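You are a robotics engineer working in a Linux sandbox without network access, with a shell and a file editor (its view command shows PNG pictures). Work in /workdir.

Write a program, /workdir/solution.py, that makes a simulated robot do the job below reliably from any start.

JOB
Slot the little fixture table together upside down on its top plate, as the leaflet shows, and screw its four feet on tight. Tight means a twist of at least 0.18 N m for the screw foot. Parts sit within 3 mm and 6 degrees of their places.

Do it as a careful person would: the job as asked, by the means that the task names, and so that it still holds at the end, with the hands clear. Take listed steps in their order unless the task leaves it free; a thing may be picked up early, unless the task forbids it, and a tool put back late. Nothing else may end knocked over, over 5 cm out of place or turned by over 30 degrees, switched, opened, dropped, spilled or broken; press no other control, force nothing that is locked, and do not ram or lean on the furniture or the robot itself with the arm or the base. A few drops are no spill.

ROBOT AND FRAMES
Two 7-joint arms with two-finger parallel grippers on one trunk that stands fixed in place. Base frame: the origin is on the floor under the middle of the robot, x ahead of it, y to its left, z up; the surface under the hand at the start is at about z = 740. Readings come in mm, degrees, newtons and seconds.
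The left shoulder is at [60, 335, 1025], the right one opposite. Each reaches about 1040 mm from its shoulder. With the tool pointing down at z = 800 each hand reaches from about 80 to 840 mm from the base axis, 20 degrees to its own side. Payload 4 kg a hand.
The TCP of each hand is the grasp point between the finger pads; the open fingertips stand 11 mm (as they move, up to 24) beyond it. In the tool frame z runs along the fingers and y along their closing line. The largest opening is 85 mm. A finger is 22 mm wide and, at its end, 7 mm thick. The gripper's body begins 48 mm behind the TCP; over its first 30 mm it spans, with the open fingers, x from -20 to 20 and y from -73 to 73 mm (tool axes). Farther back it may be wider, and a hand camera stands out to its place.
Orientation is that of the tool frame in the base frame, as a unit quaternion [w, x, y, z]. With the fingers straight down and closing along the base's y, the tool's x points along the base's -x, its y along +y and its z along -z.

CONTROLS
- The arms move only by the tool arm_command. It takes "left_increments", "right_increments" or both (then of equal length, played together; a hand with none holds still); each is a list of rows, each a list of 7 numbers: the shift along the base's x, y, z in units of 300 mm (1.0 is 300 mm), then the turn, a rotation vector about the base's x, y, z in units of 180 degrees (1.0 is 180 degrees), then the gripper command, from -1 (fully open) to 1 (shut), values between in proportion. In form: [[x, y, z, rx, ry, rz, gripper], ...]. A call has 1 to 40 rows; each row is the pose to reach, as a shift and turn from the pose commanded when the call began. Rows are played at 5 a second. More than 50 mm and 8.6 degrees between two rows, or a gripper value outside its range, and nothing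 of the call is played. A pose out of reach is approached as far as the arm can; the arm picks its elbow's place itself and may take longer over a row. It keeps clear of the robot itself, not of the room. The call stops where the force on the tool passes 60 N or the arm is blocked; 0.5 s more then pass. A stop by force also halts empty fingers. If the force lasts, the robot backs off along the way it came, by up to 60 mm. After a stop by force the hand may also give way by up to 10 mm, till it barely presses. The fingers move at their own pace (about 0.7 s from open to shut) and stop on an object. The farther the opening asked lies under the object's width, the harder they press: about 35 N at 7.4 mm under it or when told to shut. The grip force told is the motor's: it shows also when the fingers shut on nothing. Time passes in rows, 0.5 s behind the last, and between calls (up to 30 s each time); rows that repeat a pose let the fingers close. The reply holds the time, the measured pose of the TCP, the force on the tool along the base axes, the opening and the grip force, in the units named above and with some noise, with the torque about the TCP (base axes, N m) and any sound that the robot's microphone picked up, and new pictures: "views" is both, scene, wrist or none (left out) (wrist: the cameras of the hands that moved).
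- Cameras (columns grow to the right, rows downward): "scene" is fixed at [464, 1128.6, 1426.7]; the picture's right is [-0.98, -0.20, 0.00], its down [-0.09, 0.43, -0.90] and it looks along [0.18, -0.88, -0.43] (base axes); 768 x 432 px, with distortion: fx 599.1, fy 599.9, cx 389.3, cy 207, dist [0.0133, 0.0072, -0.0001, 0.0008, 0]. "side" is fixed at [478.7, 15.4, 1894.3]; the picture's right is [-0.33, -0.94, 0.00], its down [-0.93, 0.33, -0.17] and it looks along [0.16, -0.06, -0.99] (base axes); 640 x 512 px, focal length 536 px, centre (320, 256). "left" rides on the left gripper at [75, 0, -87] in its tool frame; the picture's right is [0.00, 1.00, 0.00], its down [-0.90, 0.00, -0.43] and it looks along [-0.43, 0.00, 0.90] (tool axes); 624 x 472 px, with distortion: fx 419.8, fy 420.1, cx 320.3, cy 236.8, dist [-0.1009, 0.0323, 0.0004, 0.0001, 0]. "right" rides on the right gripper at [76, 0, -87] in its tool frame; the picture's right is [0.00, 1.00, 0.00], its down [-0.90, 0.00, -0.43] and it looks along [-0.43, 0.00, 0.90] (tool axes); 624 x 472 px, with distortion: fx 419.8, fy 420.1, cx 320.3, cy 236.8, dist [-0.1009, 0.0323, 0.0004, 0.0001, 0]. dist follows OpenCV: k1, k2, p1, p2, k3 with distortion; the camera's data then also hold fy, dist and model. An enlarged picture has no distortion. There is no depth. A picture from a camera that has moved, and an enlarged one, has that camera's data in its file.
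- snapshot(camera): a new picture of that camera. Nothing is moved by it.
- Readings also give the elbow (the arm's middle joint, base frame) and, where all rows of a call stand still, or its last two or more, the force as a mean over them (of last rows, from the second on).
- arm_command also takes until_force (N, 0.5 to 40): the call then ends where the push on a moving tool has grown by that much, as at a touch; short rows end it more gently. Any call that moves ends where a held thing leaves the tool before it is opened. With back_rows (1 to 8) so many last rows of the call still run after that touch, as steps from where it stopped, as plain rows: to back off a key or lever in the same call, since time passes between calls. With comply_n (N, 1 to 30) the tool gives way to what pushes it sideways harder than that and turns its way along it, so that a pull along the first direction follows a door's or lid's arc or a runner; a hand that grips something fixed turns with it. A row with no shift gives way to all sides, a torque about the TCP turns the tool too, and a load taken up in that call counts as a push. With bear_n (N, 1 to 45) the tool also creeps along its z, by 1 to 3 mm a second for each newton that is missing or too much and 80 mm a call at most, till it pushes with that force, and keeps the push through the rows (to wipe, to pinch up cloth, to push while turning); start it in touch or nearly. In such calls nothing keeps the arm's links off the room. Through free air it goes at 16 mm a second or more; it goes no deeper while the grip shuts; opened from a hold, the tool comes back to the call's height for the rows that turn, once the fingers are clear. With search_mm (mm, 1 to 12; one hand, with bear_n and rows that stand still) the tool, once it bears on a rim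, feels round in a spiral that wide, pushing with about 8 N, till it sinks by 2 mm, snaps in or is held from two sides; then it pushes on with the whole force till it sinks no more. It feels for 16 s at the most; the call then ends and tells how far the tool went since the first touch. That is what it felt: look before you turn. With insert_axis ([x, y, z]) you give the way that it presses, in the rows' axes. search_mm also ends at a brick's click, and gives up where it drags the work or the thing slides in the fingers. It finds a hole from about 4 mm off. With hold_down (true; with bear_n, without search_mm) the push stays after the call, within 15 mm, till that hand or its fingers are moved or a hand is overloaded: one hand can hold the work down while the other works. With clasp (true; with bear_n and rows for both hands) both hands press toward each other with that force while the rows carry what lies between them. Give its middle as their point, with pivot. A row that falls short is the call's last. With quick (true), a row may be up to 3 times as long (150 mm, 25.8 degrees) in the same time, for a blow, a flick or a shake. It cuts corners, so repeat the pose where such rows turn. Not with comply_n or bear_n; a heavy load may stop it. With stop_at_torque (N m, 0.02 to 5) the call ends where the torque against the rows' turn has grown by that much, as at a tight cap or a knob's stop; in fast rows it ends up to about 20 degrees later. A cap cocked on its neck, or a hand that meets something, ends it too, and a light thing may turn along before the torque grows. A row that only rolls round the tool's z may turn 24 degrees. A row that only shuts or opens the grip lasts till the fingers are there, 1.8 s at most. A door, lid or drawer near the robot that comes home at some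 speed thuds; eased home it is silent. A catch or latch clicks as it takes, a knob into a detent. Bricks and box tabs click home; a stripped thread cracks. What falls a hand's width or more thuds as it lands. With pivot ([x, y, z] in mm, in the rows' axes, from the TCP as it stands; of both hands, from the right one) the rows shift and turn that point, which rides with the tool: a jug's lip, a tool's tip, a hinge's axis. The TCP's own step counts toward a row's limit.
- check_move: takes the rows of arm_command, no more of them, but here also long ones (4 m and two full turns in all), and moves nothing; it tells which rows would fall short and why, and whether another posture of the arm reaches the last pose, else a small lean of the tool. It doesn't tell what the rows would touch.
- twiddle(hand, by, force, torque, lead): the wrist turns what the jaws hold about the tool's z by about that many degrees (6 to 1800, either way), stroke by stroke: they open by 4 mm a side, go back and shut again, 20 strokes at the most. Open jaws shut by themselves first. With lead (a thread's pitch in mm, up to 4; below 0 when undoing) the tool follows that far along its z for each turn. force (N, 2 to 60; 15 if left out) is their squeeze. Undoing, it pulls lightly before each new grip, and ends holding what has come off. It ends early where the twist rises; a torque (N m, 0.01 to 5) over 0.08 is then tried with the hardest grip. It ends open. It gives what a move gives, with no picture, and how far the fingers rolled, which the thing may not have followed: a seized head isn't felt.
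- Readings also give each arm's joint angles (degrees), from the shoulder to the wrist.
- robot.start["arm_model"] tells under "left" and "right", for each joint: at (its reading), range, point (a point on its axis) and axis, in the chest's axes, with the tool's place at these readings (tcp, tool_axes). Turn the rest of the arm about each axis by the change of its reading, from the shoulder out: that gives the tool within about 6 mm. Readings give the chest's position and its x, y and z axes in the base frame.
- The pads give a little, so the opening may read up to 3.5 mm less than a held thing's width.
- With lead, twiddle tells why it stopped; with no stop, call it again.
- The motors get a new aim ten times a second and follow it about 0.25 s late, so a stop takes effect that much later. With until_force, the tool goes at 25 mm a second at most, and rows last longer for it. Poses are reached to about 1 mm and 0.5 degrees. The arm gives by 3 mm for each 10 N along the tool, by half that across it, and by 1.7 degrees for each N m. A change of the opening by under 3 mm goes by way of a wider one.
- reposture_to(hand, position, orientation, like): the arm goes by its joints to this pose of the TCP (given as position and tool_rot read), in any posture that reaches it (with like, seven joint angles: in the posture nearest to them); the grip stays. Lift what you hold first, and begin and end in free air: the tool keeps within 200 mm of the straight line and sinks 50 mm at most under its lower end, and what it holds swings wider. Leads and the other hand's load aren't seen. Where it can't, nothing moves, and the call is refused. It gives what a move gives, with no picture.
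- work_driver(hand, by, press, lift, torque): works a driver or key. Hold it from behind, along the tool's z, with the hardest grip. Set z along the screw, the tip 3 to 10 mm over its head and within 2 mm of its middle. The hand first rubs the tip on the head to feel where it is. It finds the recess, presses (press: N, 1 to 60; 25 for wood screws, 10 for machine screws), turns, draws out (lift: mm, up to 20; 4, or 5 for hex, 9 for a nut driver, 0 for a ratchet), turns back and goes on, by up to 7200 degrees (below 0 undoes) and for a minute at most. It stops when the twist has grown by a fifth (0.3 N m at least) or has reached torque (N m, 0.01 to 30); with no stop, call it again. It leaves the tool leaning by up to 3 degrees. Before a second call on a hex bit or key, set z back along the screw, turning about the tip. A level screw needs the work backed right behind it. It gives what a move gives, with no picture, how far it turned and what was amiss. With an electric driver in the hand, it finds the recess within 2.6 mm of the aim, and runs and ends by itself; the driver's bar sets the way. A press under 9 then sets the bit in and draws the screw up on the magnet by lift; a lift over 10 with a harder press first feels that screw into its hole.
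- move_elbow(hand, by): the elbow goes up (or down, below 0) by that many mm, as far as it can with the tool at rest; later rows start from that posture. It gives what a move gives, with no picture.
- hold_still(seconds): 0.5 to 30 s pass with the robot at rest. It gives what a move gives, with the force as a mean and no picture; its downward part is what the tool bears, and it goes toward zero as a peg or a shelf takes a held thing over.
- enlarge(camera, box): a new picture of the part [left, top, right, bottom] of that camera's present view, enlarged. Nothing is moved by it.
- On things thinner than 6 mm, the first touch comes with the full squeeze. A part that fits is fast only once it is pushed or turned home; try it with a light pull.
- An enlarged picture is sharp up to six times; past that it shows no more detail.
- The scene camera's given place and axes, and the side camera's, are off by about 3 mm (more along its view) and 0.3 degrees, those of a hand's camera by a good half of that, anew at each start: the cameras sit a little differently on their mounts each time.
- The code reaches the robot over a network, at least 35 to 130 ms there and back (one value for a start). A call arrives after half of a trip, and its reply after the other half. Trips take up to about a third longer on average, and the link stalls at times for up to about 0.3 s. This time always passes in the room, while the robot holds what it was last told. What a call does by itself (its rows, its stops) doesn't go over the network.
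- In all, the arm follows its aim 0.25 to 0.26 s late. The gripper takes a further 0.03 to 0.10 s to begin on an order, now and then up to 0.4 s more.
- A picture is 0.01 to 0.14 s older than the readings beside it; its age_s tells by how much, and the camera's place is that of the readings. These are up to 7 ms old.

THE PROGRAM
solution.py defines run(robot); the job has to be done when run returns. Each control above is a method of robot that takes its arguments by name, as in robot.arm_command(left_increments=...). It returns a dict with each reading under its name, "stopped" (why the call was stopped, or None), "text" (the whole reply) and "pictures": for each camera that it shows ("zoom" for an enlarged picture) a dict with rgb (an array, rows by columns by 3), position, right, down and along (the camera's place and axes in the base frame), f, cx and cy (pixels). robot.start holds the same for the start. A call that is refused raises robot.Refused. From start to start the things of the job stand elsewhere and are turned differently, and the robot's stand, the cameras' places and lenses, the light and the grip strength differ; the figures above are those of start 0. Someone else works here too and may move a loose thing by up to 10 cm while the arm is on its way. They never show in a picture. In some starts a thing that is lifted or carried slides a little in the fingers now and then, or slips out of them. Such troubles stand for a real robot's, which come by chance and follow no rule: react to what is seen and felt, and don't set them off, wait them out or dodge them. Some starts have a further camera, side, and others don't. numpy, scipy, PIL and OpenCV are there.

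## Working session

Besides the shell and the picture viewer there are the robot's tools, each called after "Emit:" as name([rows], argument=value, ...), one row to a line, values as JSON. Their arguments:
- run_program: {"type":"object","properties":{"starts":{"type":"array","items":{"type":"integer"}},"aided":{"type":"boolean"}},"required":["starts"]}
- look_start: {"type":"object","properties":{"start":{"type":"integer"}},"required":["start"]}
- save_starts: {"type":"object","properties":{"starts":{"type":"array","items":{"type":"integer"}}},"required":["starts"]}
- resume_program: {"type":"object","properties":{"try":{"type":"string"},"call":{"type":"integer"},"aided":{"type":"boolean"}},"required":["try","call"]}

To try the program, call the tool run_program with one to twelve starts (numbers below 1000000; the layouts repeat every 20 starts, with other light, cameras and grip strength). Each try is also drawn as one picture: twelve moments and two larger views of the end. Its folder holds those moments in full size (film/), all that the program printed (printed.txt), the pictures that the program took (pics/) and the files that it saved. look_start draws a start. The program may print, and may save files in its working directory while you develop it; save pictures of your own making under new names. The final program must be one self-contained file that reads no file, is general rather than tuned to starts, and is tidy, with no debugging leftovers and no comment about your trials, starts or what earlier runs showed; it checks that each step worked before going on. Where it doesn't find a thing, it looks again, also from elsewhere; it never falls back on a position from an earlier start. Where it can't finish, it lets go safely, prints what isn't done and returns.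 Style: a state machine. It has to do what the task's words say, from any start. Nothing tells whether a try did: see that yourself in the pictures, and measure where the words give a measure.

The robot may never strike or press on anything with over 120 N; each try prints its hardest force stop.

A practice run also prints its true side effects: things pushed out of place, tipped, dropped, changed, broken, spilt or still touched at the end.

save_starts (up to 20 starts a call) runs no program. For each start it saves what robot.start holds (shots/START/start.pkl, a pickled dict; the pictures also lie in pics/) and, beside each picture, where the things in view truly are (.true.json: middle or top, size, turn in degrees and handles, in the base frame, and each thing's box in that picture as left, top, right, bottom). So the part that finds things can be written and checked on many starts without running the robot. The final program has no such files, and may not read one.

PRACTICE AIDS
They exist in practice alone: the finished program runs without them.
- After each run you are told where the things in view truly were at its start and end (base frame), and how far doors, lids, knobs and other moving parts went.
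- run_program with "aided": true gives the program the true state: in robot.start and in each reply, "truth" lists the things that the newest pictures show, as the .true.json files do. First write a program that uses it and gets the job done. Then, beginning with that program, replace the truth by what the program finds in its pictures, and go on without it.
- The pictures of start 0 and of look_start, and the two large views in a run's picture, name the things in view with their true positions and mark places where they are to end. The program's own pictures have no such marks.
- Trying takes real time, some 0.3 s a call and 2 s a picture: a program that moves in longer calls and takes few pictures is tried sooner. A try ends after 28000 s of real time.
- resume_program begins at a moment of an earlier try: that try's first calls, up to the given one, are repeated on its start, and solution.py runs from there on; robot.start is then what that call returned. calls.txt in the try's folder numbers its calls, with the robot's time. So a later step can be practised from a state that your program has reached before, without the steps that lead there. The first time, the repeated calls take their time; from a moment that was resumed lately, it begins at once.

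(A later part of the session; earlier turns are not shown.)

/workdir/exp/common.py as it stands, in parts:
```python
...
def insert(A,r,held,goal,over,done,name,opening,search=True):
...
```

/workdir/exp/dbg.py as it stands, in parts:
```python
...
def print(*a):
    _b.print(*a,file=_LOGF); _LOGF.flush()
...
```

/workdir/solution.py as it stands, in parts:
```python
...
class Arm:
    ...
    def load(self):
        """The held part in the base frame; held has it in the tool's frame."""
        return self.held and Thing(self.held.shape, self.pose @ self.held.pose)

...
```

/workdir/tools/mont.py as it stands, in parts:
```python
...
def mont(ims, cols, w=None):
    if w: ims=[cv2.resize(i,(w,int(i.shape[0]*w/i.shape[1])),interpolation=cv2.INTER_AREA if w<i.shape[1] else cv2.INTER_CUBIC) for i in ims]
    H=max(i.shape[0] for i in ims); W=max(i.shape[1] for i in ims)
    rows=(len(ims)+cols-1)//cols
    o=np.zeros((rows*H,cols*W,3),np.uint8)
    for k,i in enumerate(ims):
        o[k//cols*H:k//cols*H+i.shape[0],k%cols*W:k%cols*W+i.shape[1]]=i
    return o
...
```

View /workdir/v/a.png

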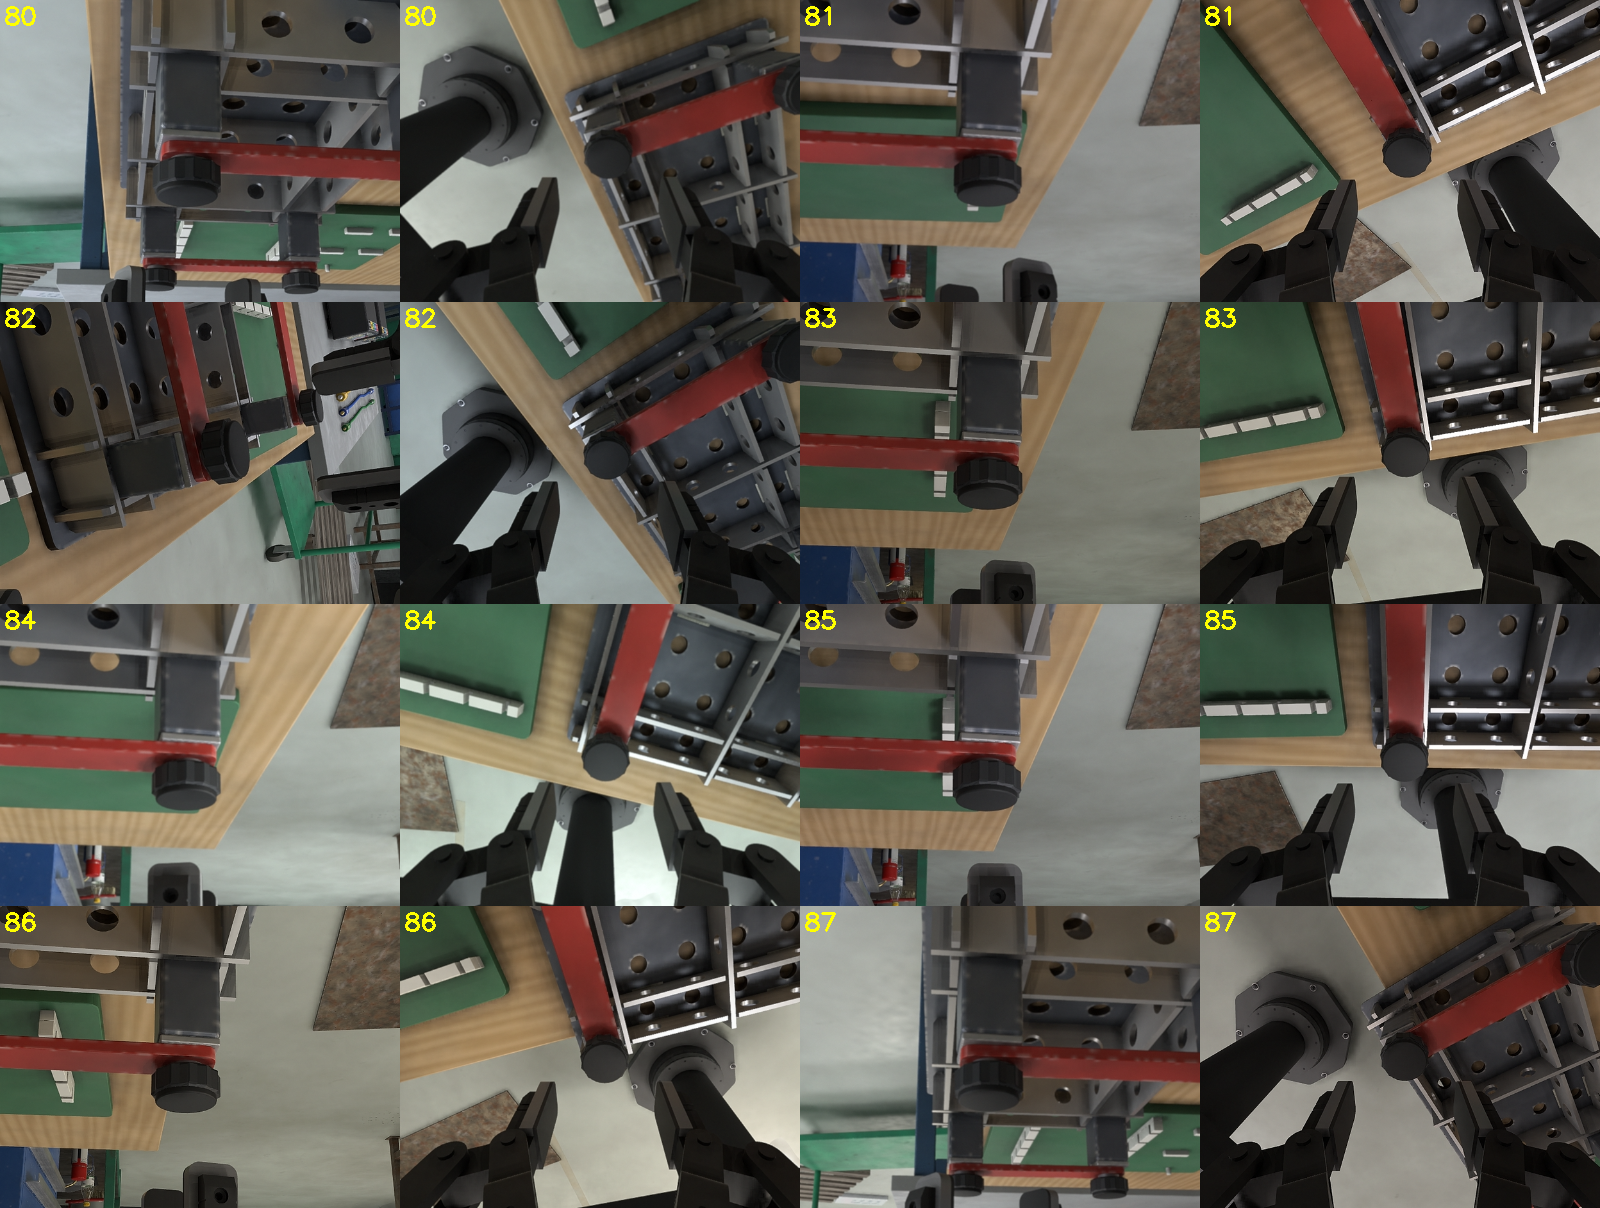

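View /workdir/v/b.png

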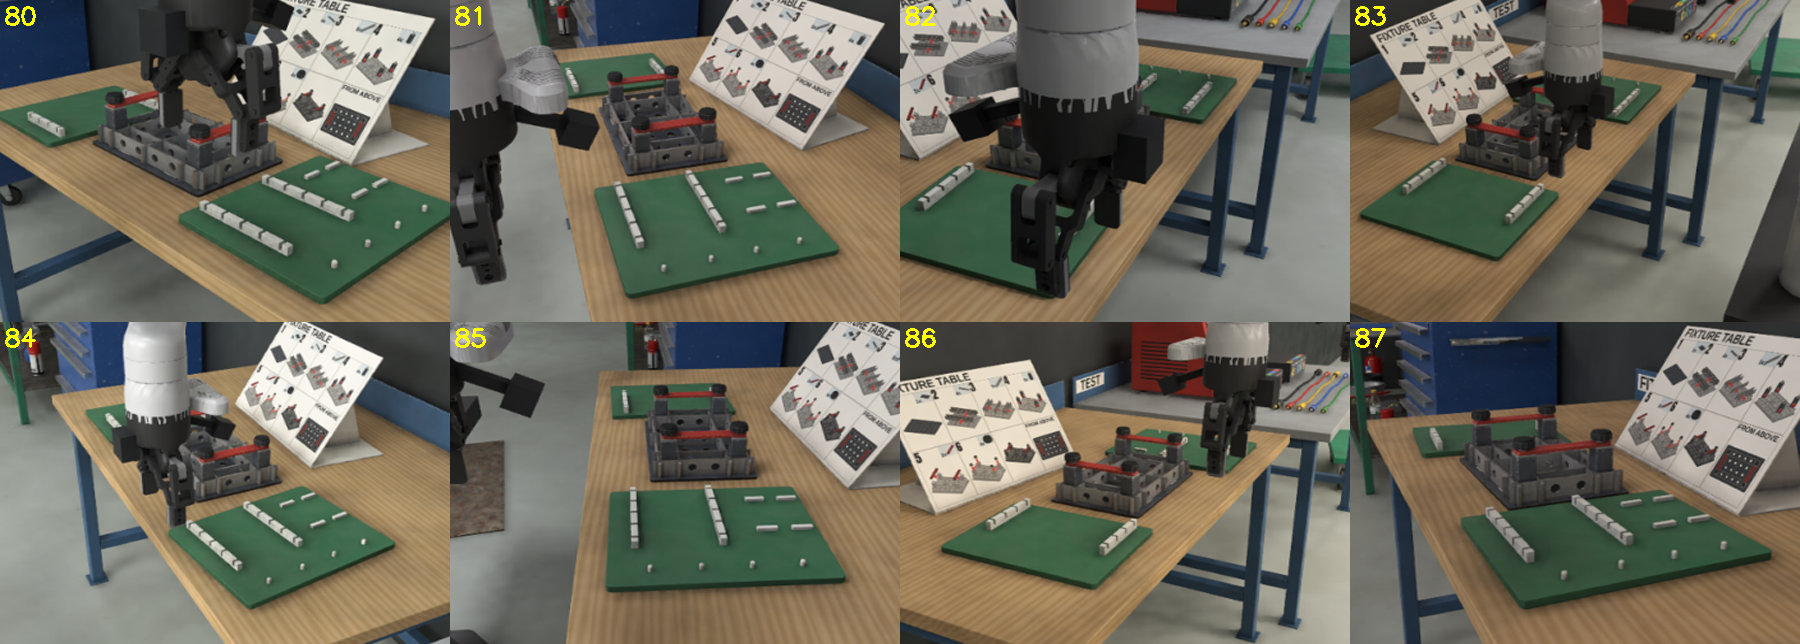

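Emit:
run_program(starts=[88,89,90,91,92,93,94,95])

```text
start 88: the program ran to its end; ended at 1925 s after 1285 calls; force stops 0; side effects: none; picture: runs/031_start88/film.png
truly, at the start (base frame, mm): long rib middle [671.0, 237.0, 775.0], turned 2.0 degrees; long rib middle [672.0, 202.0, 775.0], turned 2.0 degrees; long rib middle [673.0, 167.0, 775.0], turned 2.0 degrees; long rib middle [674.0, 132.0, 775.0], turned 2.0 degrees; cross rib middle [635.0, -265.0, 774.0], turned 0.0 degrees; cross rib middle [635.0, -300.0, 774.0], turned 0.0 degrees; cross rib middle [635.0, -335.0, 774.0], turned 0.0 degrees; cross rib middle [635.0, -370.0, 774.0], turned 0.0 degrees; cross rib middle [635.0, -405.0, 774.0], turned 0.0 degrees; stub leg middle [668.0, 298.0, 801.0], turned -70.0 degrees; stub leg middle [513.0, 37.0, 755.0], turned -92.0 degrees; stub leg middle [527.0, 289.0, 801.0], turned 127.0 degrees; stub leg middle [790.0, 385.0, 789.0], turned -133.0 degrees; tie bar middle [773.0, -335.0, 762.0], turned -90.0 degrees; tie bar middle [827.0, -335.0, 762.0], turned -90.0 degrees; screw foot middle [572.0, -530.0, 749.0], turned -35.0 degrees
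truly, at the end (base frame, mm): long rib middle [619.0, -60.0, 761.0], turned -90.0 degrees; long rib middle [654.0, -59.0, 761.0], turned -90.0 degrees; long rib middle [748.0, -59.0, 761.0], turned -90.0 degrees; long rib middle [783.0, -59.0, 761.0], turned -90.0 degrees; cross rib middle [701.0, 73.0, 764.0], turned 0.0 degrees; cross rib middle [701.0, 38.0, 764.0], turned 0.0 degrees; cross rib middle [701.0, -59.0, 764.0], turned 0.0 degrees; cross rib middle [701.0, -156.0, 764.0], turned 0.0 degrees; cross rib middle [701.0, -191.0, 764.0], turned 0.0 degrees; stub leg middle [765.0, 56.0, 795.0], turned -91.0 degrees; stub leg middle [636.0, 55.0, 795.0], turned 88.0 degrees; stub leg middle [636.0, -174.0, 795.0], turned -92.0 degrees; stub leg middle [765.0, -173.0, 795.0], turned 88.0 degrees; tie bar middle [701.0, -175.0, 829.0], turned -179.0 degrees; tie bar middle [701.0, 55.0, 829.0], turned 1.0 degrees; screw foot middle [765.0, -173.0, 841.0], turned 133.0 degrees
Setback: the long rib slipped out of the left hand.
Setback: the long rib slipped out of the left hand.

start 89: the program ran to its end; ended at 2037 s after 1371 calls; force stops 0; side effects: none; picture: runs/031_start89/film.png
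truly, at the start (base frame, mm): long rib middle [682.0, 323.0, 775.0], turned 1.0 degrees; long rib middle [683.0, 288.0, 775.0], turned 1.0 degrees; long rib middle [684.0, 253.0, 775.0], turned 1.0 degrees; long rib middle [684.0, 218.0, 775.0], turned 1.0 degrees; cross rib middle [635.0, -215.0, 774.0], turned 0.0 degrees; cross rib middle [635.0, -250.0, 774.0], turned 0.0 degrees; cross rib middle [635.0, -285.0, 774.0], turned 0.0 degrees; cross rib middle [635.0, -320.0, 774.0], turned 0.0 degrees; cross rib middle [635.0, -355.0, 774.0], turned 0.0 degrees; stub leg middle [768.0, 451.0, 789.0], turned -24.0 degrees; stub leg middle [530.0, 449.0, 789.0], turned -59.0 degrees; stub leg middle [592.0, 528.0, 755.0], turned -158.0 degrees; stub leg middle [902.0, 345.0, 755.0], turned -179.0 degrees; tie bar middle [773.0, -285.0, 762.0], turned -90.0 degrees; tie bar middle [827.0, -285.0, 762.0], turned -90.0 degrees; screw foot middle [656.0, -487.0, 749.0], turned 81.0 degrees
truly, at the end (base frame, mm): long rib middle [653.0, -9.0, 761.0], turned -90.0 degrees; long rib middle [617.0, -9.0, 761.0], turned -90.0 degrees; long rib middle [747.0, -8.0, 761.0], turned -90.0 degrees; long rib middle [782.0, -8.0, 761.0], turned -90.0 degrees; cross rib middle [700.0, 88.0, 764.0], turned 0.0 degrees; cross rib middle [700.0, 124.0, 764.0], turned 0.0 degrees; cross rib middle [700.0, -9.0, 764.0], turned 0.0 degrees; cross rib middle [700.0, -106.0, 764.0], turned 0.0 degrees; cross rib middle [700.0, -141.0, 764.0], turned 0.0 degrees; stub leg middle [764.0, -123.0, 795.0], turned 179.0 degrees; stub leg middle [764.0, 107.0, 795.0], turned -91.0 degrees; stub leg middle [635.0, -124.0, 795.0], turned -2.0 degrees; stub leg middle [635.0, 105.0, 795.0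], turned -91.0 degrees; tie bar middle [699.0, -123.0, 829.0], turned -178.0 degrees; tie bar middle [699.0, 105.0, 829.0], turned 1.0 degrees; screw foot middle [764.0, 107.0, 841.0], turned -156.0 degrees
Setback: the stub leg did not stay in its seat.
Setback: the screw foot is no longer where it was seen.

start 90: the program ran to its end; ended at 1688 s after 1150 calls; force stops 0; side effects: none; picture: runs/031_start90/film.png
truly, at the start (base frame, mm): long rib middle [680.0, 250.0, 775.0], turned 0.0 degrees; long rib middle [680.0, 215.0, 775.0], turned 0.0 degrees; long rib middle [680.0, 180.0, 775.0], turned 0.0 degrees; long rib middle [680.0, 146.0, 775.0], turned 0.0 degrees; cross rib middle [643.0, -269.0, 774.0], turned -1.0 degrees; cross rib middle [642.0, -304.0, 774.0], turned -1.0 degrees; cross rib middle [641.0, -339.0, 774.0], turned -1.0 degrees; cross rib middle [640.0, -374.0, 774.0], turned -1.0 degrees; cross rib middle [639.0, -409.0, 774.0], turned -1.0 degrees; stub leg middle [632.0, 389.0, 789.0], turned 106.0 degrees; stub leg middle [624.0, 122.0, 789.0], turned -178.0 degrees; stub leg middle [783.0, 48.0, 795.0], turned -130.0 degrees; stub leg middle [840.0, 393.0, 789.0], turned -14.0 degrees; tie bar middle [779.0, -342.0, 762.0], turned -91.0 degrees; tie bar middle [833.0, -343.0, 762.0], turned -91.0 degrees; screw foot middle [556.0, -448.0, 761.0], turned -158.0 degrees
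truly, at the end (base frame, mm): long rib middle [653.0, -60.0, 761.0], turned -90.0 degrees; long rib middle [618.0, -61.0, 761.0], turned -90.0 degrees; long rib middle [747.0, -59.0, 761.0], turned -90.0 degrees; long rib middle [782.0, -58.0, 761.0], turned -90.0 degrees; cross rib middle [699.0, 73.0, 764.0], turned 1.0 degrees; cross rib middle [699.0, 37.0, 764.0], turned 1.0 degrees; cross rib middle [700.0, -60.0, 764.0], turned 1.0 degrees; cross rib middle [701.0, -156.0, 764.0], turned 1.0 degrees; cross rib middle [701.0, -192.0, 764.0], turned 1.0 degrees; stub leg middle [635.0, 54.0, 795.0], turned 89.0 degrees; stub leg middle [764.0, 56.0, 795.0], turned 89.0 degrees; stub leg middle [765.0, -173.0, 795.0], turned 179.0 degrees; stub leg middle [636.0, -175.0, 795.0], turned -92.0 degrees; tie bar middle [702.0, -175.0, 829.0], turned -179.0 degrees; tie bar middle [700.0, 55.0, 829.0], turned 2.0 degrees; screw foot middle [636.0, -175.0, 841.0], turned -44.0 degrees

start 91: the program ran to its end; ended at 2072 s after 1340 calls; force stops 0; side effects: none; picture: runs/031_start91/film.png
truly, at the start (base frame, mm): long rib middle [680.0, 250.0, 775.0], turned 0.0 degrees; long rib middle [680.0, 215.0, 775.0], turned 0.0 degrees; long rib middle [680.0, 180.0, 775.0], turned 0.0 degrees; long rib middle [680.0, 145.0, 775.0], turned 0.0 degrees; cross rib middle [649.0, -268.0, 774.0], turned -3.0 degrees; cross rib middle [647.0, -303.0, 774.0], turned -3.0 degrees; cross rib middle [645.0, -338.0, 774.0], turned -3.0 degrees; cross rib middle [643.0, -373.0, 774.0], turned -3.0 degrees; cross rib middle [640.0, -408.0, 774.0], turned -3.0 degrees; stub leg middle [631.0, 386.0, 789.0], turned 101.0 degrees; stub leg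 middle [717.0, 18.0, 795.0], turned 173.0 degrees; stub leg middle [866.0, 4.0, 755.0], turned -117.0 degrees; stub leg middle [860.0, 61.0, 755.0], turned -151.0 degrees; tie bar middle [782.0, -346.0, 762.0], turned -93.0 degrees; tie bar middle [836.0, -349.0, 762.0], turned -93.0 degrees; screw foot middle [519.0, -468.0, 752.0], turned 26.0 degrees
truly, at the end (base frame, mm): long rib middle [652.0, -58.0, 761.0], turned -90.0 degrees; long rib middle [617.0, -59.0, 761.0], turned -90.0 degrees; long rib middle [746.0, -57.0, 761.0], turned -90.0 degrees; long rib middle [781.0, -57.0, 761.0], turned -90.0 degrees; cross rib middle [698.0, 74.0, 764.0], turned 1.0 degrees; cross rib middle [698.0, 39.0, 764.0], turned 1.0 degrees; cross rib middle [699.0, -58.0, 764.0], turned 0.0 degrees; cross rib middle [699.0, -155.0, 764.0], turned 1.0 degrees; cross rib middle [699.0, -190.0, 764.0], turned 1.0 degrees; stub leg middle [764.0, -171.0, 795.0], turned 90.0 degrees; stub leg middle [762.0, 58.0, 795.0], turned 179.0 degrees; stub leg middle [635.0, -173.0, 795.0], turned 178.0 degrees; stub leg middle [634.0, 56.0, 795.0], turned 89.0 degrees; tie bar middle [700.0, -172.0, 829.0], turned -178.0 degrees; tie bar middle [698.0, 56.0, 829.0], turned 2.0 degrees; screw foot middle [634.0, 56.0, 841.0], turned 173.0 degrees
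Setback: the stub leg slipped out of the left hand.

start 92: the program ran to its end; ended at 3782 s after 2536 calls; force stops 0; side effects: screw foot on the floor; picture: runs/031_start92/film.png
truly, at the start (base frame, mm): long rib middle [680.0, 250.0, 775.0], turned 0.0 degrees; long rib middle [680.0, 215.0, 775.0], turned 0.0 degrees; long rib middle [680.0, 180.0, 775.0], turned 0.0 degrees; long rib middle [680.0, 146.0, 775.0], turned 0.0 degrees; cross rib middle [614.0, -281.0, 774.0], turned -2.0 degrees; cross rib middle [613.0, -316.0, 774.0], turned -2.0 degrees; cross rib middle [612.0, -351.0, 774.0], turned -2.0 degrees; cross rib middle [611.0, -386.0, 774.0], turned -2.0 degrees; cross rib middle [610.0, -421.0, 774.0], turned -2.0 degrees; stub leg middle [547.0, 433.0, 755.0], turned 31.0 degrees; stub leg middle [691.0, 118.0, 787.0], turned -90.0 degrees; stub leg middle [527.0, 396.0, 789.0], turned 6.0 degrees; stub leg middle [604.0, 64.0, 795.0], turned 113.0 degrees; tie bar middle [750.0, -354.0, 762.0], turned -92.0 degrees; tie bar middle [804.0, -356.0, 762.0], turned -92.0 degrees; screw foot middle [812.0, -510.0, 761.0], turned -175.0 degrees
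truly, at the end (base frame, mm): long rib middle [574.0, -60.0, 761.0], turned -90.0 degrees; long rib middle [539.0, -60.0, 761.0], turned -90.0 degrees; long rib middle [668.0, -60.0, 761.0], turned -90.0 degrees; long rib middle [703.0, -60.0, 761.0], turned -90.0 degrees; cross rib middle [621.0, 72.0, 764.0], turned 0.0 degrees; cross rib middle [621.0, 37.0, 764.0], turned 0.0 degrees; cross rib middle [621.0, -60.0, 764.0], turned 0.0 degrees; cross rib middle [621.0, -157.0, 764.0], turned 0.0 degrees; cross rib middle [621.0, -192.0, 764.0], turned 0.0 degrees; stub leg middle [557.0, 55.0, 795.0], turned 0.0 degrees; stub leg middle [556.0, -174.0, 795.0], turned -93.0 degrees; stub leg middle [686.0, 55.0, 795.0], turned -3.0 degrees; stub leg middle [685.0, -175.0, 795.0], turned 178.0 degrees; tie bar middle [622.0, -174.0, 829.0], turned -179.0 degrees; tie bar middle [621.0, 54.0, 829.0], turned 0.0 degrees; screw foot middle [686.0, 55.0, 841.0], turned 15.0 degrees
Setback: the stub leg met something over its seat.
Setback: the stub leg met something over its seat.
Setback: the stub leg slipped out of the left hand.
Setback: the stub leg is no longer where it was seen.
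Setback: no screw foot is to be seen.
Setback: no screw foot is to be seen.
Setback: no screw foot is to be seen.
Setback: no hand can take the screw foot.
Setback: no screw foot is to be seen.
Setback: no screw foot is to be seen.
Setback: no screw foot is to be seen.
Setback: no screw foot is to be seen.
Setback: no screw foot is to be seen.
Setback: no screw foot is to be seen.
Setback: no screw foot is to be seen.
Setback: no screw foot is to be seen.
Not done: 1 x screw foot not fitted.

start 93: the program ran to its end; ended at 1897 s after 1274 calls; force stops 0; side effects: none; picture: runs/031_start93/film.png
truly, at the start (base frame, mm): long rib middle [666.0, 342.0, 775.0], turned -2.0 degrees; long rib middle [665.0, 307.0, 775.0], turned -2.0 degrees; long rib middle [664.0, 272.0, 775.0], turned -2.0 degrees; long rib middle [663.0, 237.0, 775.0], turned -2.0 degrees; cross rib middle [632.0, -169.0, 774.0], turned 0.0 degrees; cross rib middle [632.0, -204.0, 774.0], turned 0.0 degrees; cross rib middle [632.0, -239.0, 774.0], turned 0.0 degrees; cross rib middle [633.0, -274.0, 774.0], turned 0.0 degrees; cross rib middle [633.0, -309.0, 774.0], turned 0.0 degrees; stub leg middle [721.0, 426.0, 801.0], turned 98.0 degrees; stub leg middle [565.0, 128.0, 755.0], turned 95.0 degrees; stub leg middle [889.0, 398.0, 789.0], turned 125.0 degrees; stub leg middle [785.0, 486.0, 789.0], turned -164.0 degrees; tie bar middle [770.0, -238.0, 762.0], turned -90.0 degrees; tie bar middle [824.0, -238.0, 762.0], turned -90.0 degrees; screw foot middle [776.0, -383.0, 761.0], turned 132.0 degrees
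truly, at the end (base frame, mm): long rib middle [747.0, 39.0, 761.0], turned -90.0 degrees; long rib middle [654.0, 39.0, 761.0], turned -90.0 degrees; long rib middle [618.0, 39.0, 761.0], turned -90.0 degrees; long rib middle [782.0, 39.0, 761.0], turned -90.0 degrees; cross rib middle [701.0, 136.0, 764.0], turned 0.0 degrees; cross rib middle [701.0, 171.0, 764.0], turned 180.0 degrees; cross rib middle [700.0, 39.0, 764.0], turned 0.0 degrees; cross rib middle [700.0, -58.0, 764.0], turned 0.0 degrees; cross rib middle [700.0, -94.0, 764.0], turned 0.0 degrees; stub leg middle [635.0, -76.0, 795.0], turned -3.0 degrees; stub leg middle [766.0, 154.0, 795.0], turned 89.0 degrees; stub leg middle [637.0, 153.0, 795.0], turned -1.0 degrees; stub leg middle [764.0, -76.0, 795.0], turned 88.0 degrees; tie bar middle [699.0, -76.0, 829.0], turned -179.0 degrees; tie bar middle [701.0, 153.0, 829.0], turned 1.0 degrees; screw foot middle [637.0, 153.0, 841.0], turned -82.0 degrees
Setback: the stub leg slipped out of the left hand.
Setback: the stub leg met something over its seat.
Setback: the stub leg met something over its seat.
Setback: the stub leg did not stay as it was set down.

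start 94: the program ran to its end; ended at 2022 s after 1291 calls; force stops 0; side effects: none; picture: runs/031_start94/film.png
truly, at the start (base frame, mm): long rib middle [664.0, 238.0, 775.0], turned 0.0 degrees; long rib middle [664.0, 203.0, 775.0], turned 0.0 degrees; long rib middle [664.0, 168.0, 775.0], turned 0.0 degrees; long rib middle [664.0, 133.0, 775.0], turned 0.0 degrees; cross rib middle [635.0, -315.0, 774.0], turned 0.0 degrees; cross rib middle [635.0, -350.0, 774.0], turned 0.0 degrees; cross rib middle [635.0, -385.0, 774.0], turned 0.0 degrees; cross rib middle [635.0, -420.0, 774.0], turned 0.0 degrees; cross rib middle [635.0, -455.0, 774.0], turned 0.0 degrees; stub leg middle [507.0, 37.0, 789.0], turned 48.0 degrees; stub leg middle [604.0, 20.0, 795.0], turned -147.0 degrees; stub leg middle [656.0, 408.0, 755.0], turned 14.0 degrees; stub leg middle [523.0, 335.0, 801.0], turned 104.0 degrees; tie bar middle [773.0, -385.0, 762.0], turned -90.0 degrees; tie bar middle [827.0, -385.0, 762.0], turned -90.0 degrees; screw foot middle [662.0, -267.0, 753.0], turned -105.0 degrees
truly, at the end (base frame, mm): long rib middle [617.0, -110.0, 761.0], turned -90.0 degrees; long rib middle [651.0, -110.0, 761.0], turned -90.0 degrees; long rib middle [746.0, -108.0, 761.0], turned -89.0 degrees; long rib middle [781.0, -108.0, 761.0], turned -89.0 degrees; cross rib middle [697.0, 23.0, 764.0], turned 1.0 degrees; cross rib middle [698.0, -12.0, 764.0], turned 1.0 degrees; cross rib middle [699.0, -109.0, 764.0], turned 1.0 degrees; cross rib middle [700.0, -206.0, 764.0], turned 1.0 degrees; cross rib middle [700.0, -241.0, 764.0], turned 1.0 degrees; stub leg middle [764.0, -223.0, 795.0], turned -2.0 degrees; stub leg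 middle [762.0, 7.0, 795.0], turned 180.0 degrees; stub leg middle [633.0, 4.0, 795.0], turned 179.0 degrees; stub leg middle [635.0, -225.0, 795.0], turned 179.0 degrees; tie bar middle [700.0, -224.0, 829.0], turned -178.0 degrees; tie bar middle [698.0, 5.0, 829.0], turned 2.0 degrees; screw foot middle [762.0, 7.0, 841.0], turned -35.0 degrees
Setback: the cross rib slipped out of the right hand.

start 95: the program ran to its end; ended at 2424 s after 1579 calls; force stops 0; side effects: none; picture: runs/031_start95/film.png
truly, at the start (base frame, mm): long rib middle [698.0, 335.0, 775.0], turned 8.0 degrees; long rib middle [703.0, 301.0, 775.0], turned 8.0 degrees; long rib middle [708.0, 266.0, 775.0], turned 8.0 degrees; long rib middle [712.0, 231.0, 775.0], turned 8.0 degrees; cross rib middle [605.0, -250.0, 774.0], turned 3.0 degrees; cross rib middle [607.0, -285.0, 774.0], turned 3.0 degrees; cross rib middle [608.0, -320.0, 774.0], turned 3.0 degrees; cross rib middle [610.0, -355.0, 774.0], turned 3.0 degrees; cross rib middle [611.0, -390.0, 774.0], turned 3.0 degrees; stub leg middle [500.0, 339.0, 789.0], turned 77.0 degrees; stub leg middle [773.0, 115.0, 795.0], turned 136.0 degrees; stub leg middle [910.0, 315.0, 789.0], turned 84.0 degrees; stub leg middle [598.0, 378.0, 801.0], turned -41.0 degrees; tie bar middle [746.0, -314.0, 762.0], turned -87.0 degrees; tie bar middle [800.0, -311.0, 762.0], turned -87.0 degrees; screw foot middle [708.0, -493.0, 752.0], turned 83.0 degrees
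truly, at the end (base frame, mm): long rib middle [655.0, -8.0, 761.0], turned -90.0 degrees; long rib middle [749.0, -7.0, 761.0], turned -90.0 degrees; long rib middle [620.0, -9.0, 761.0], turned -90.0 degrees; long rib middle [785.0, -7.0, 761.0], turned -90.0 degrees; cross rib middle [701.0, 124.0, 764.0], turned 1.0 degrees; cross rib middle [702.0, 89.0, 764.0], turned 1.0 degrees; cross rib middle [702.0, -8.0, 764.0], turned 1.0 degrees; cross rib middle [703.0, -105.0, 764.0], turned 1.0 degrees; cross rib middle [703.0, -140.0, 764.0], turned 1.0 degrees; stub leg middle [638.0, -124.0, 795.0], turned 89.0 degrees; stub leg middle [766.0, 108.0, 795.0], turned 179.0 degrees; stub leg middle [768.0, -121.0, 795.0], turned -1.0 degrees; stub leg middle [637.0, 106.0, 795.0], turned 89.0 degrees; tie bar middle [703.0, -123.0, 829.0], turned -179.0 degrees; tie bar middle [702.0, 106.0, 829.0], turned 1.0 degrees; screw foot middle [638.0, -124.0, 841.0], turned -107.0 degrees
Setback: the stub leg slipped out of the left hand.
Setback: the screw foot slipped out of the right hand.
Setback: the screw foot slipped out of the right hand.
```

```bash
cd /workdir; cp solution.py /tmp/solution_030.py; cp solution.py exp/solution_030.txt; python3 - <<'EOF'
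import pickle,numpy as np
w=pickle.load(open('worlds/12.pkl','rb'))
w=w.get('world',w) if isinstance(w,dict) else w
print(type(w), list(w) if isinstance(w,dict) else len(w))
try:
    for n,p in w['loose']+w['fixtures']:
        if 'rib' not in n or 'rack' in n: print(n,p[:3,3].round(),p[:3,2].round(2))
except Exception as e: print(e)
EOF
ls runs/031_start92/film; cat runs/031_start92/pics/$(ls runs/031_start92/pics | grep zoom.json | head -1)
```

```text
<class 'dict'> ['plate', 'filled', 'fixtures', 'loose', 'loads', 'ground']
tie bar [ 749. -355.  762.] [-0.  0.  1.]
tie bar [ 803. -356.  762.] [-0.  0.  1.]
stub leg [604.  64. 786.] [-0. -0.  1.]
stub leg [527. 396. 780.] [-0. -0.  1.]
stub leg [687. 114. 780.] [0.45 0.56 0.7 ]
stub leg [551. 425. 755.] [-0.51  0.86  0.  ]
screw foot [ 900. -424.  750.] [-0.  0.  1.]
screw foot [ 653. -503.  762.] [-0. -0.  1.]
screw foot [ 812. -510.  762.] [-0. -0.  1.]
screw foot [ 493. -491.  758.] [ 0.76  0.02 -0.65]
cross rib rack [ 666. -389.  752.] [-0.  0.  1.]
long rib rack [681. 240. 752.] [0. 0. 1.]
leaflet [894. -94. 744.] [-0.86 -0.05  0.5 ]
00_0s.png
01_74s.png
02_152s.png
03_343s.png
04_656s.png
05_1004s.png
06_1237s.png
07_1694s.png
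08_2333s.png
09_3042s.png
10_3382s.png
11_3782s.png
{"position": [576.7, 518.7, 1182.1], "right": [-0.0002, -1.0, -0.0034], "down": [-0.998, -0.0001, 0.064], "along": [-0.064, 0.0034, -0.998], "f": 390.0, "cx": 320.5, "cy": 236.6, "age_s": 0.054}
```

View /workdir/runs/031_start92/film.png

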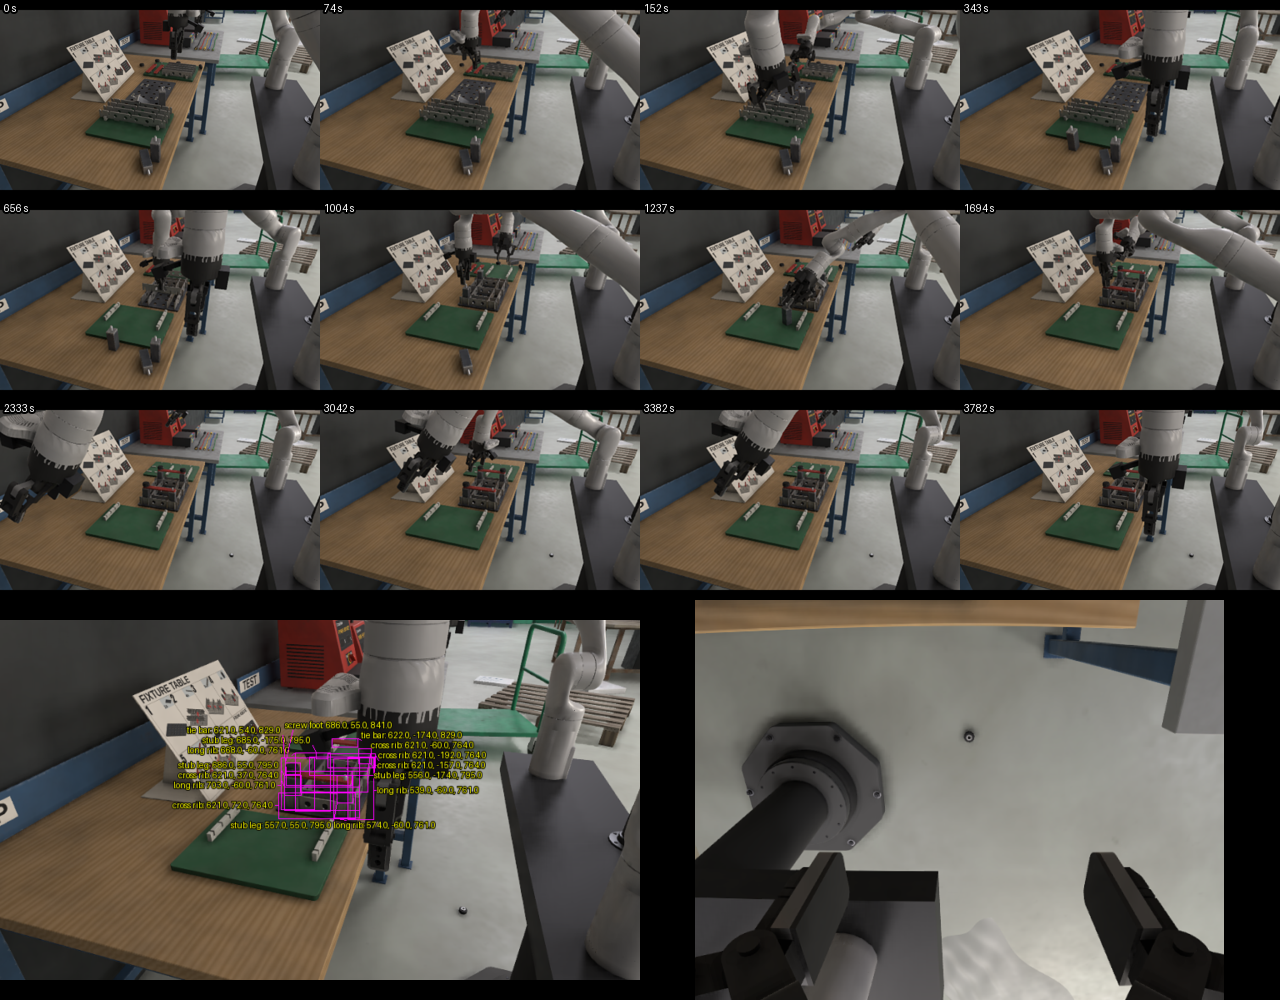

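```bash
cd /workdir && cat > tools/spot <<'EOF'
#!/usr/bin/env python3
"spot RUN START x y z first last [n]: crops round a point in a clean run's pictures"
import sys,glob,cv2,json,os,numpy as np
sys.path.insert(0,'/workdir/tools'); from mont import mont
r,s,x,y,z,a,b,*m=map(int,sys.argv[1:]); d='/workdir/runs/%03d_start%d'%(r,s); c=np.array([x,y,z],float); ims=[]
T={int(l.split()[0]):l.split()[1] for l in open(d+'/calls.txt') if l.split() and l.split()[0].isdigit()}
for n in sorted(int(f.split('/')[-1].split('_')[0]) for f in glob.glob(d+'/pics/*_zoom.png')):
    if not a<=n<=b: continue
    j=json.load(open(d+'/pics/%03d_zoom.json'%n)); l=np.array([j['right'],j['down'],j['along']])@(c-j['position'])
    if l[2]<20: continue
    u=(l[:2]/l[2]*j['f']+[j['cx'],j['cy']]).astype(int)
    if not(5<u[0]<619 and 5<u[1]<467): continue
    ims.append((n,u,int(float(os.environ.get('R',60))*j['f']/l[2])))
print([i[0] for i in ims]); k=m[0] if m else 18
if len(ims)>k: ims=[ims[i] for i in np.linspace(0,len(ims)-1,k).astype(int)]
out=[]
for n,u,h in ims:
    im=cv2.resize(cv2.copyMakeBorder(cv2.imread(d+'/pics/%03d_zoom.png'%n),h,h,h,h,0)[u[1]:u[1]+2*h,u[0]:u[0]+2*h],(230,230)); cv2.putText(im,'%d %ss'%(n,T[n].split('.')[0]),(4,18),0,.55,(0,255,255),2); out.append(im)
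cv2.imwrite('/workdir/v/a.png',mont(out,6,None))
EOF
chmod +x tools/spot; tools/spot 31 92 493 -491 755 0 1600 24
```

```text
[37, 40, 123, 154, 161, 166, 169, 211, 260, 432, 449, 452, 455, 459, 464, 480, 483, 486, 489, 493, 497, 501, 518, 521, 524, 528, 532, 549, 552, 555, 559, 582, 585, 588, 592, 691, 694, 754, 759, 764, 767, 815, 826, 831, 843, 846, 849, 854, 860, 885, 888, 943, 948, 953, 956, 1018, 1021, 1025, 1029, 1051, 1054, 1057, 1061, 1071, 1382, 1415, 1418, 1435, 1440, 1443, 1448, 1495, 1498, 1501, 1532, 1535, 1552, 1557, 1561, 1566]
```

View /workdir/v/a.png

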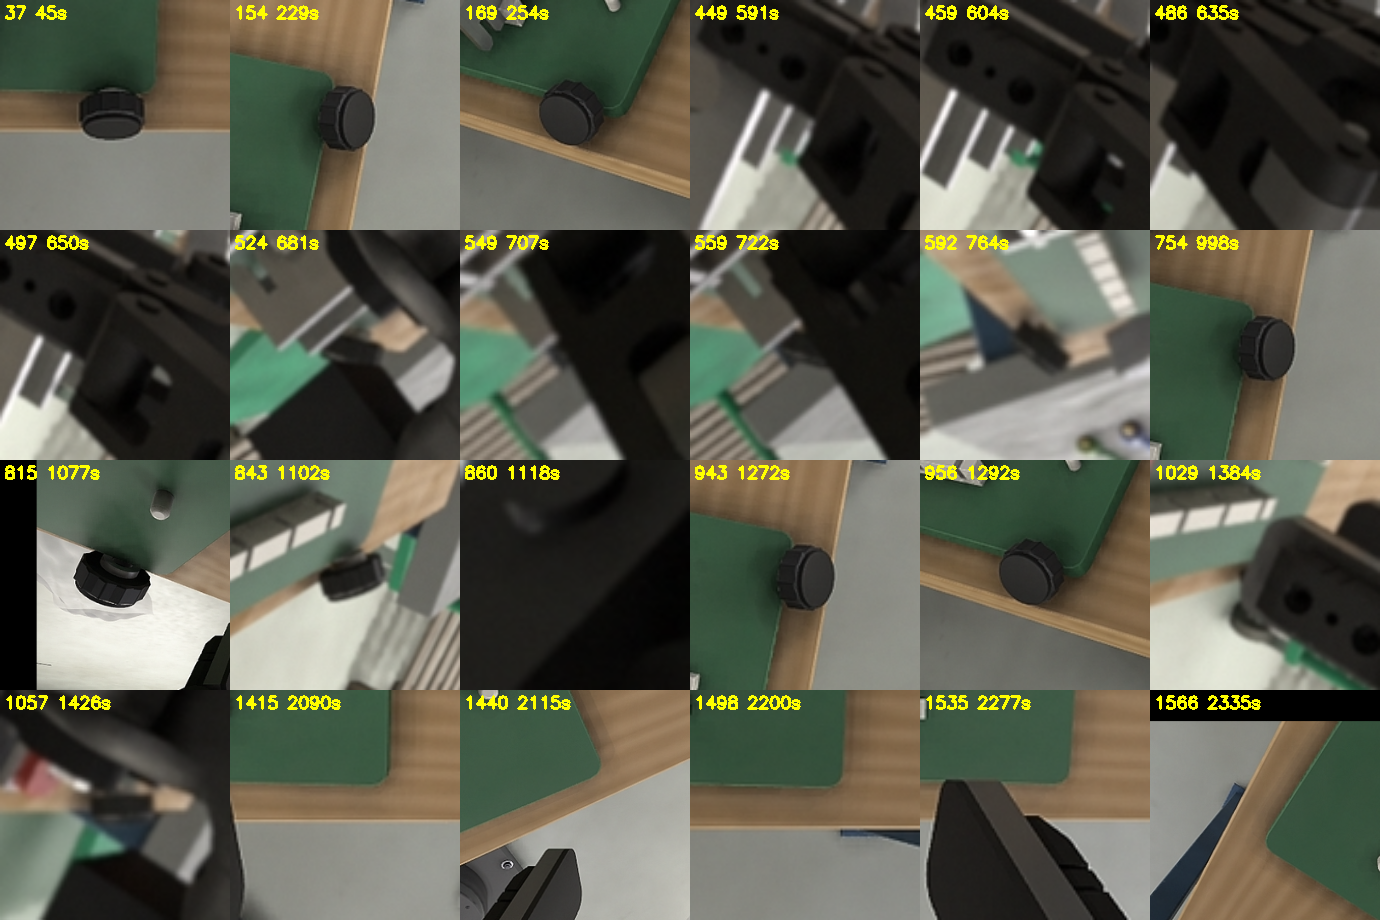

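```bash
cd /workdir && sed -n '1366,1402p' runs/031_start92/calls.txt | tr '\n' ';'; python3 - <<'EOF'
import glob,cv2,json,sys
sys.path.insert(0,'tools'); from mont import mont
d='runs/031_start92'; ims=[]
for n in sorted(int(f.split('/')[-1].split('_')[0]) for f in glob.glob(d+'/pics/*_zoom.png')):
    if 1062<=n<=1400:
        j=json.load(open(d+'/pics/%03d_zoom.json'%n))
        if abs(j['f']-390)<1:
            im=cv2.resize(cv2.imread(d+'/pics/%03d_zoom.png'%n),(234,177)); cv2.putText(im,str(n),(4,18),0,.6,(0,255,255),2); ims.append(im)
cv2.imwrite('v/a.png',mont(ims,7,None))
EOF
```

```text
1366 1997.6 s check_move;1367 2000.1 s arm_command;1368 2000.2 s check_move;1369 2002.6 s arm_command;1370 2002.6 s enlarge;1371 2002.8 s check_move;1372 2005.1 s arm_command;1373 2005.2 s check_move;1374 2007.4 s arm_command;1375 2007.5 s enlarge;1376 2007.6 s check_move;1377 2010.4 s arm_command;1378 2010.4 s enlarge;1379 2010.5 s check_move;1380 2012.9 s arm_command;1381 2013.0 s check_move;1382 2015.4 s arm_command;1383 2015.5 s enlarge;1384 2034.0 s check_move;1385 2036.7 s arm_command;1386 2036.8 s check_move;1387 2039.4 s arm_command;1388 2039.5 s check_move;1389 2041.8 s arm_command;1390 2041.9 s enlarge;1391 2042.0 s check_move;1392 2044.0 s arm_command;1393 2044.1 s check_move;1394 2046.0 s arm_command;1395 2046.1 s enlarge;1396 2046.2 s check_move;1397 2048.2 s arm_command;1398 2048.3 s check_move;1399 2050.1 s arm_command;1400 2050.2 s enlarge;1401 2050.3 s check_move;1402 2052.1 s arm_command;
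```

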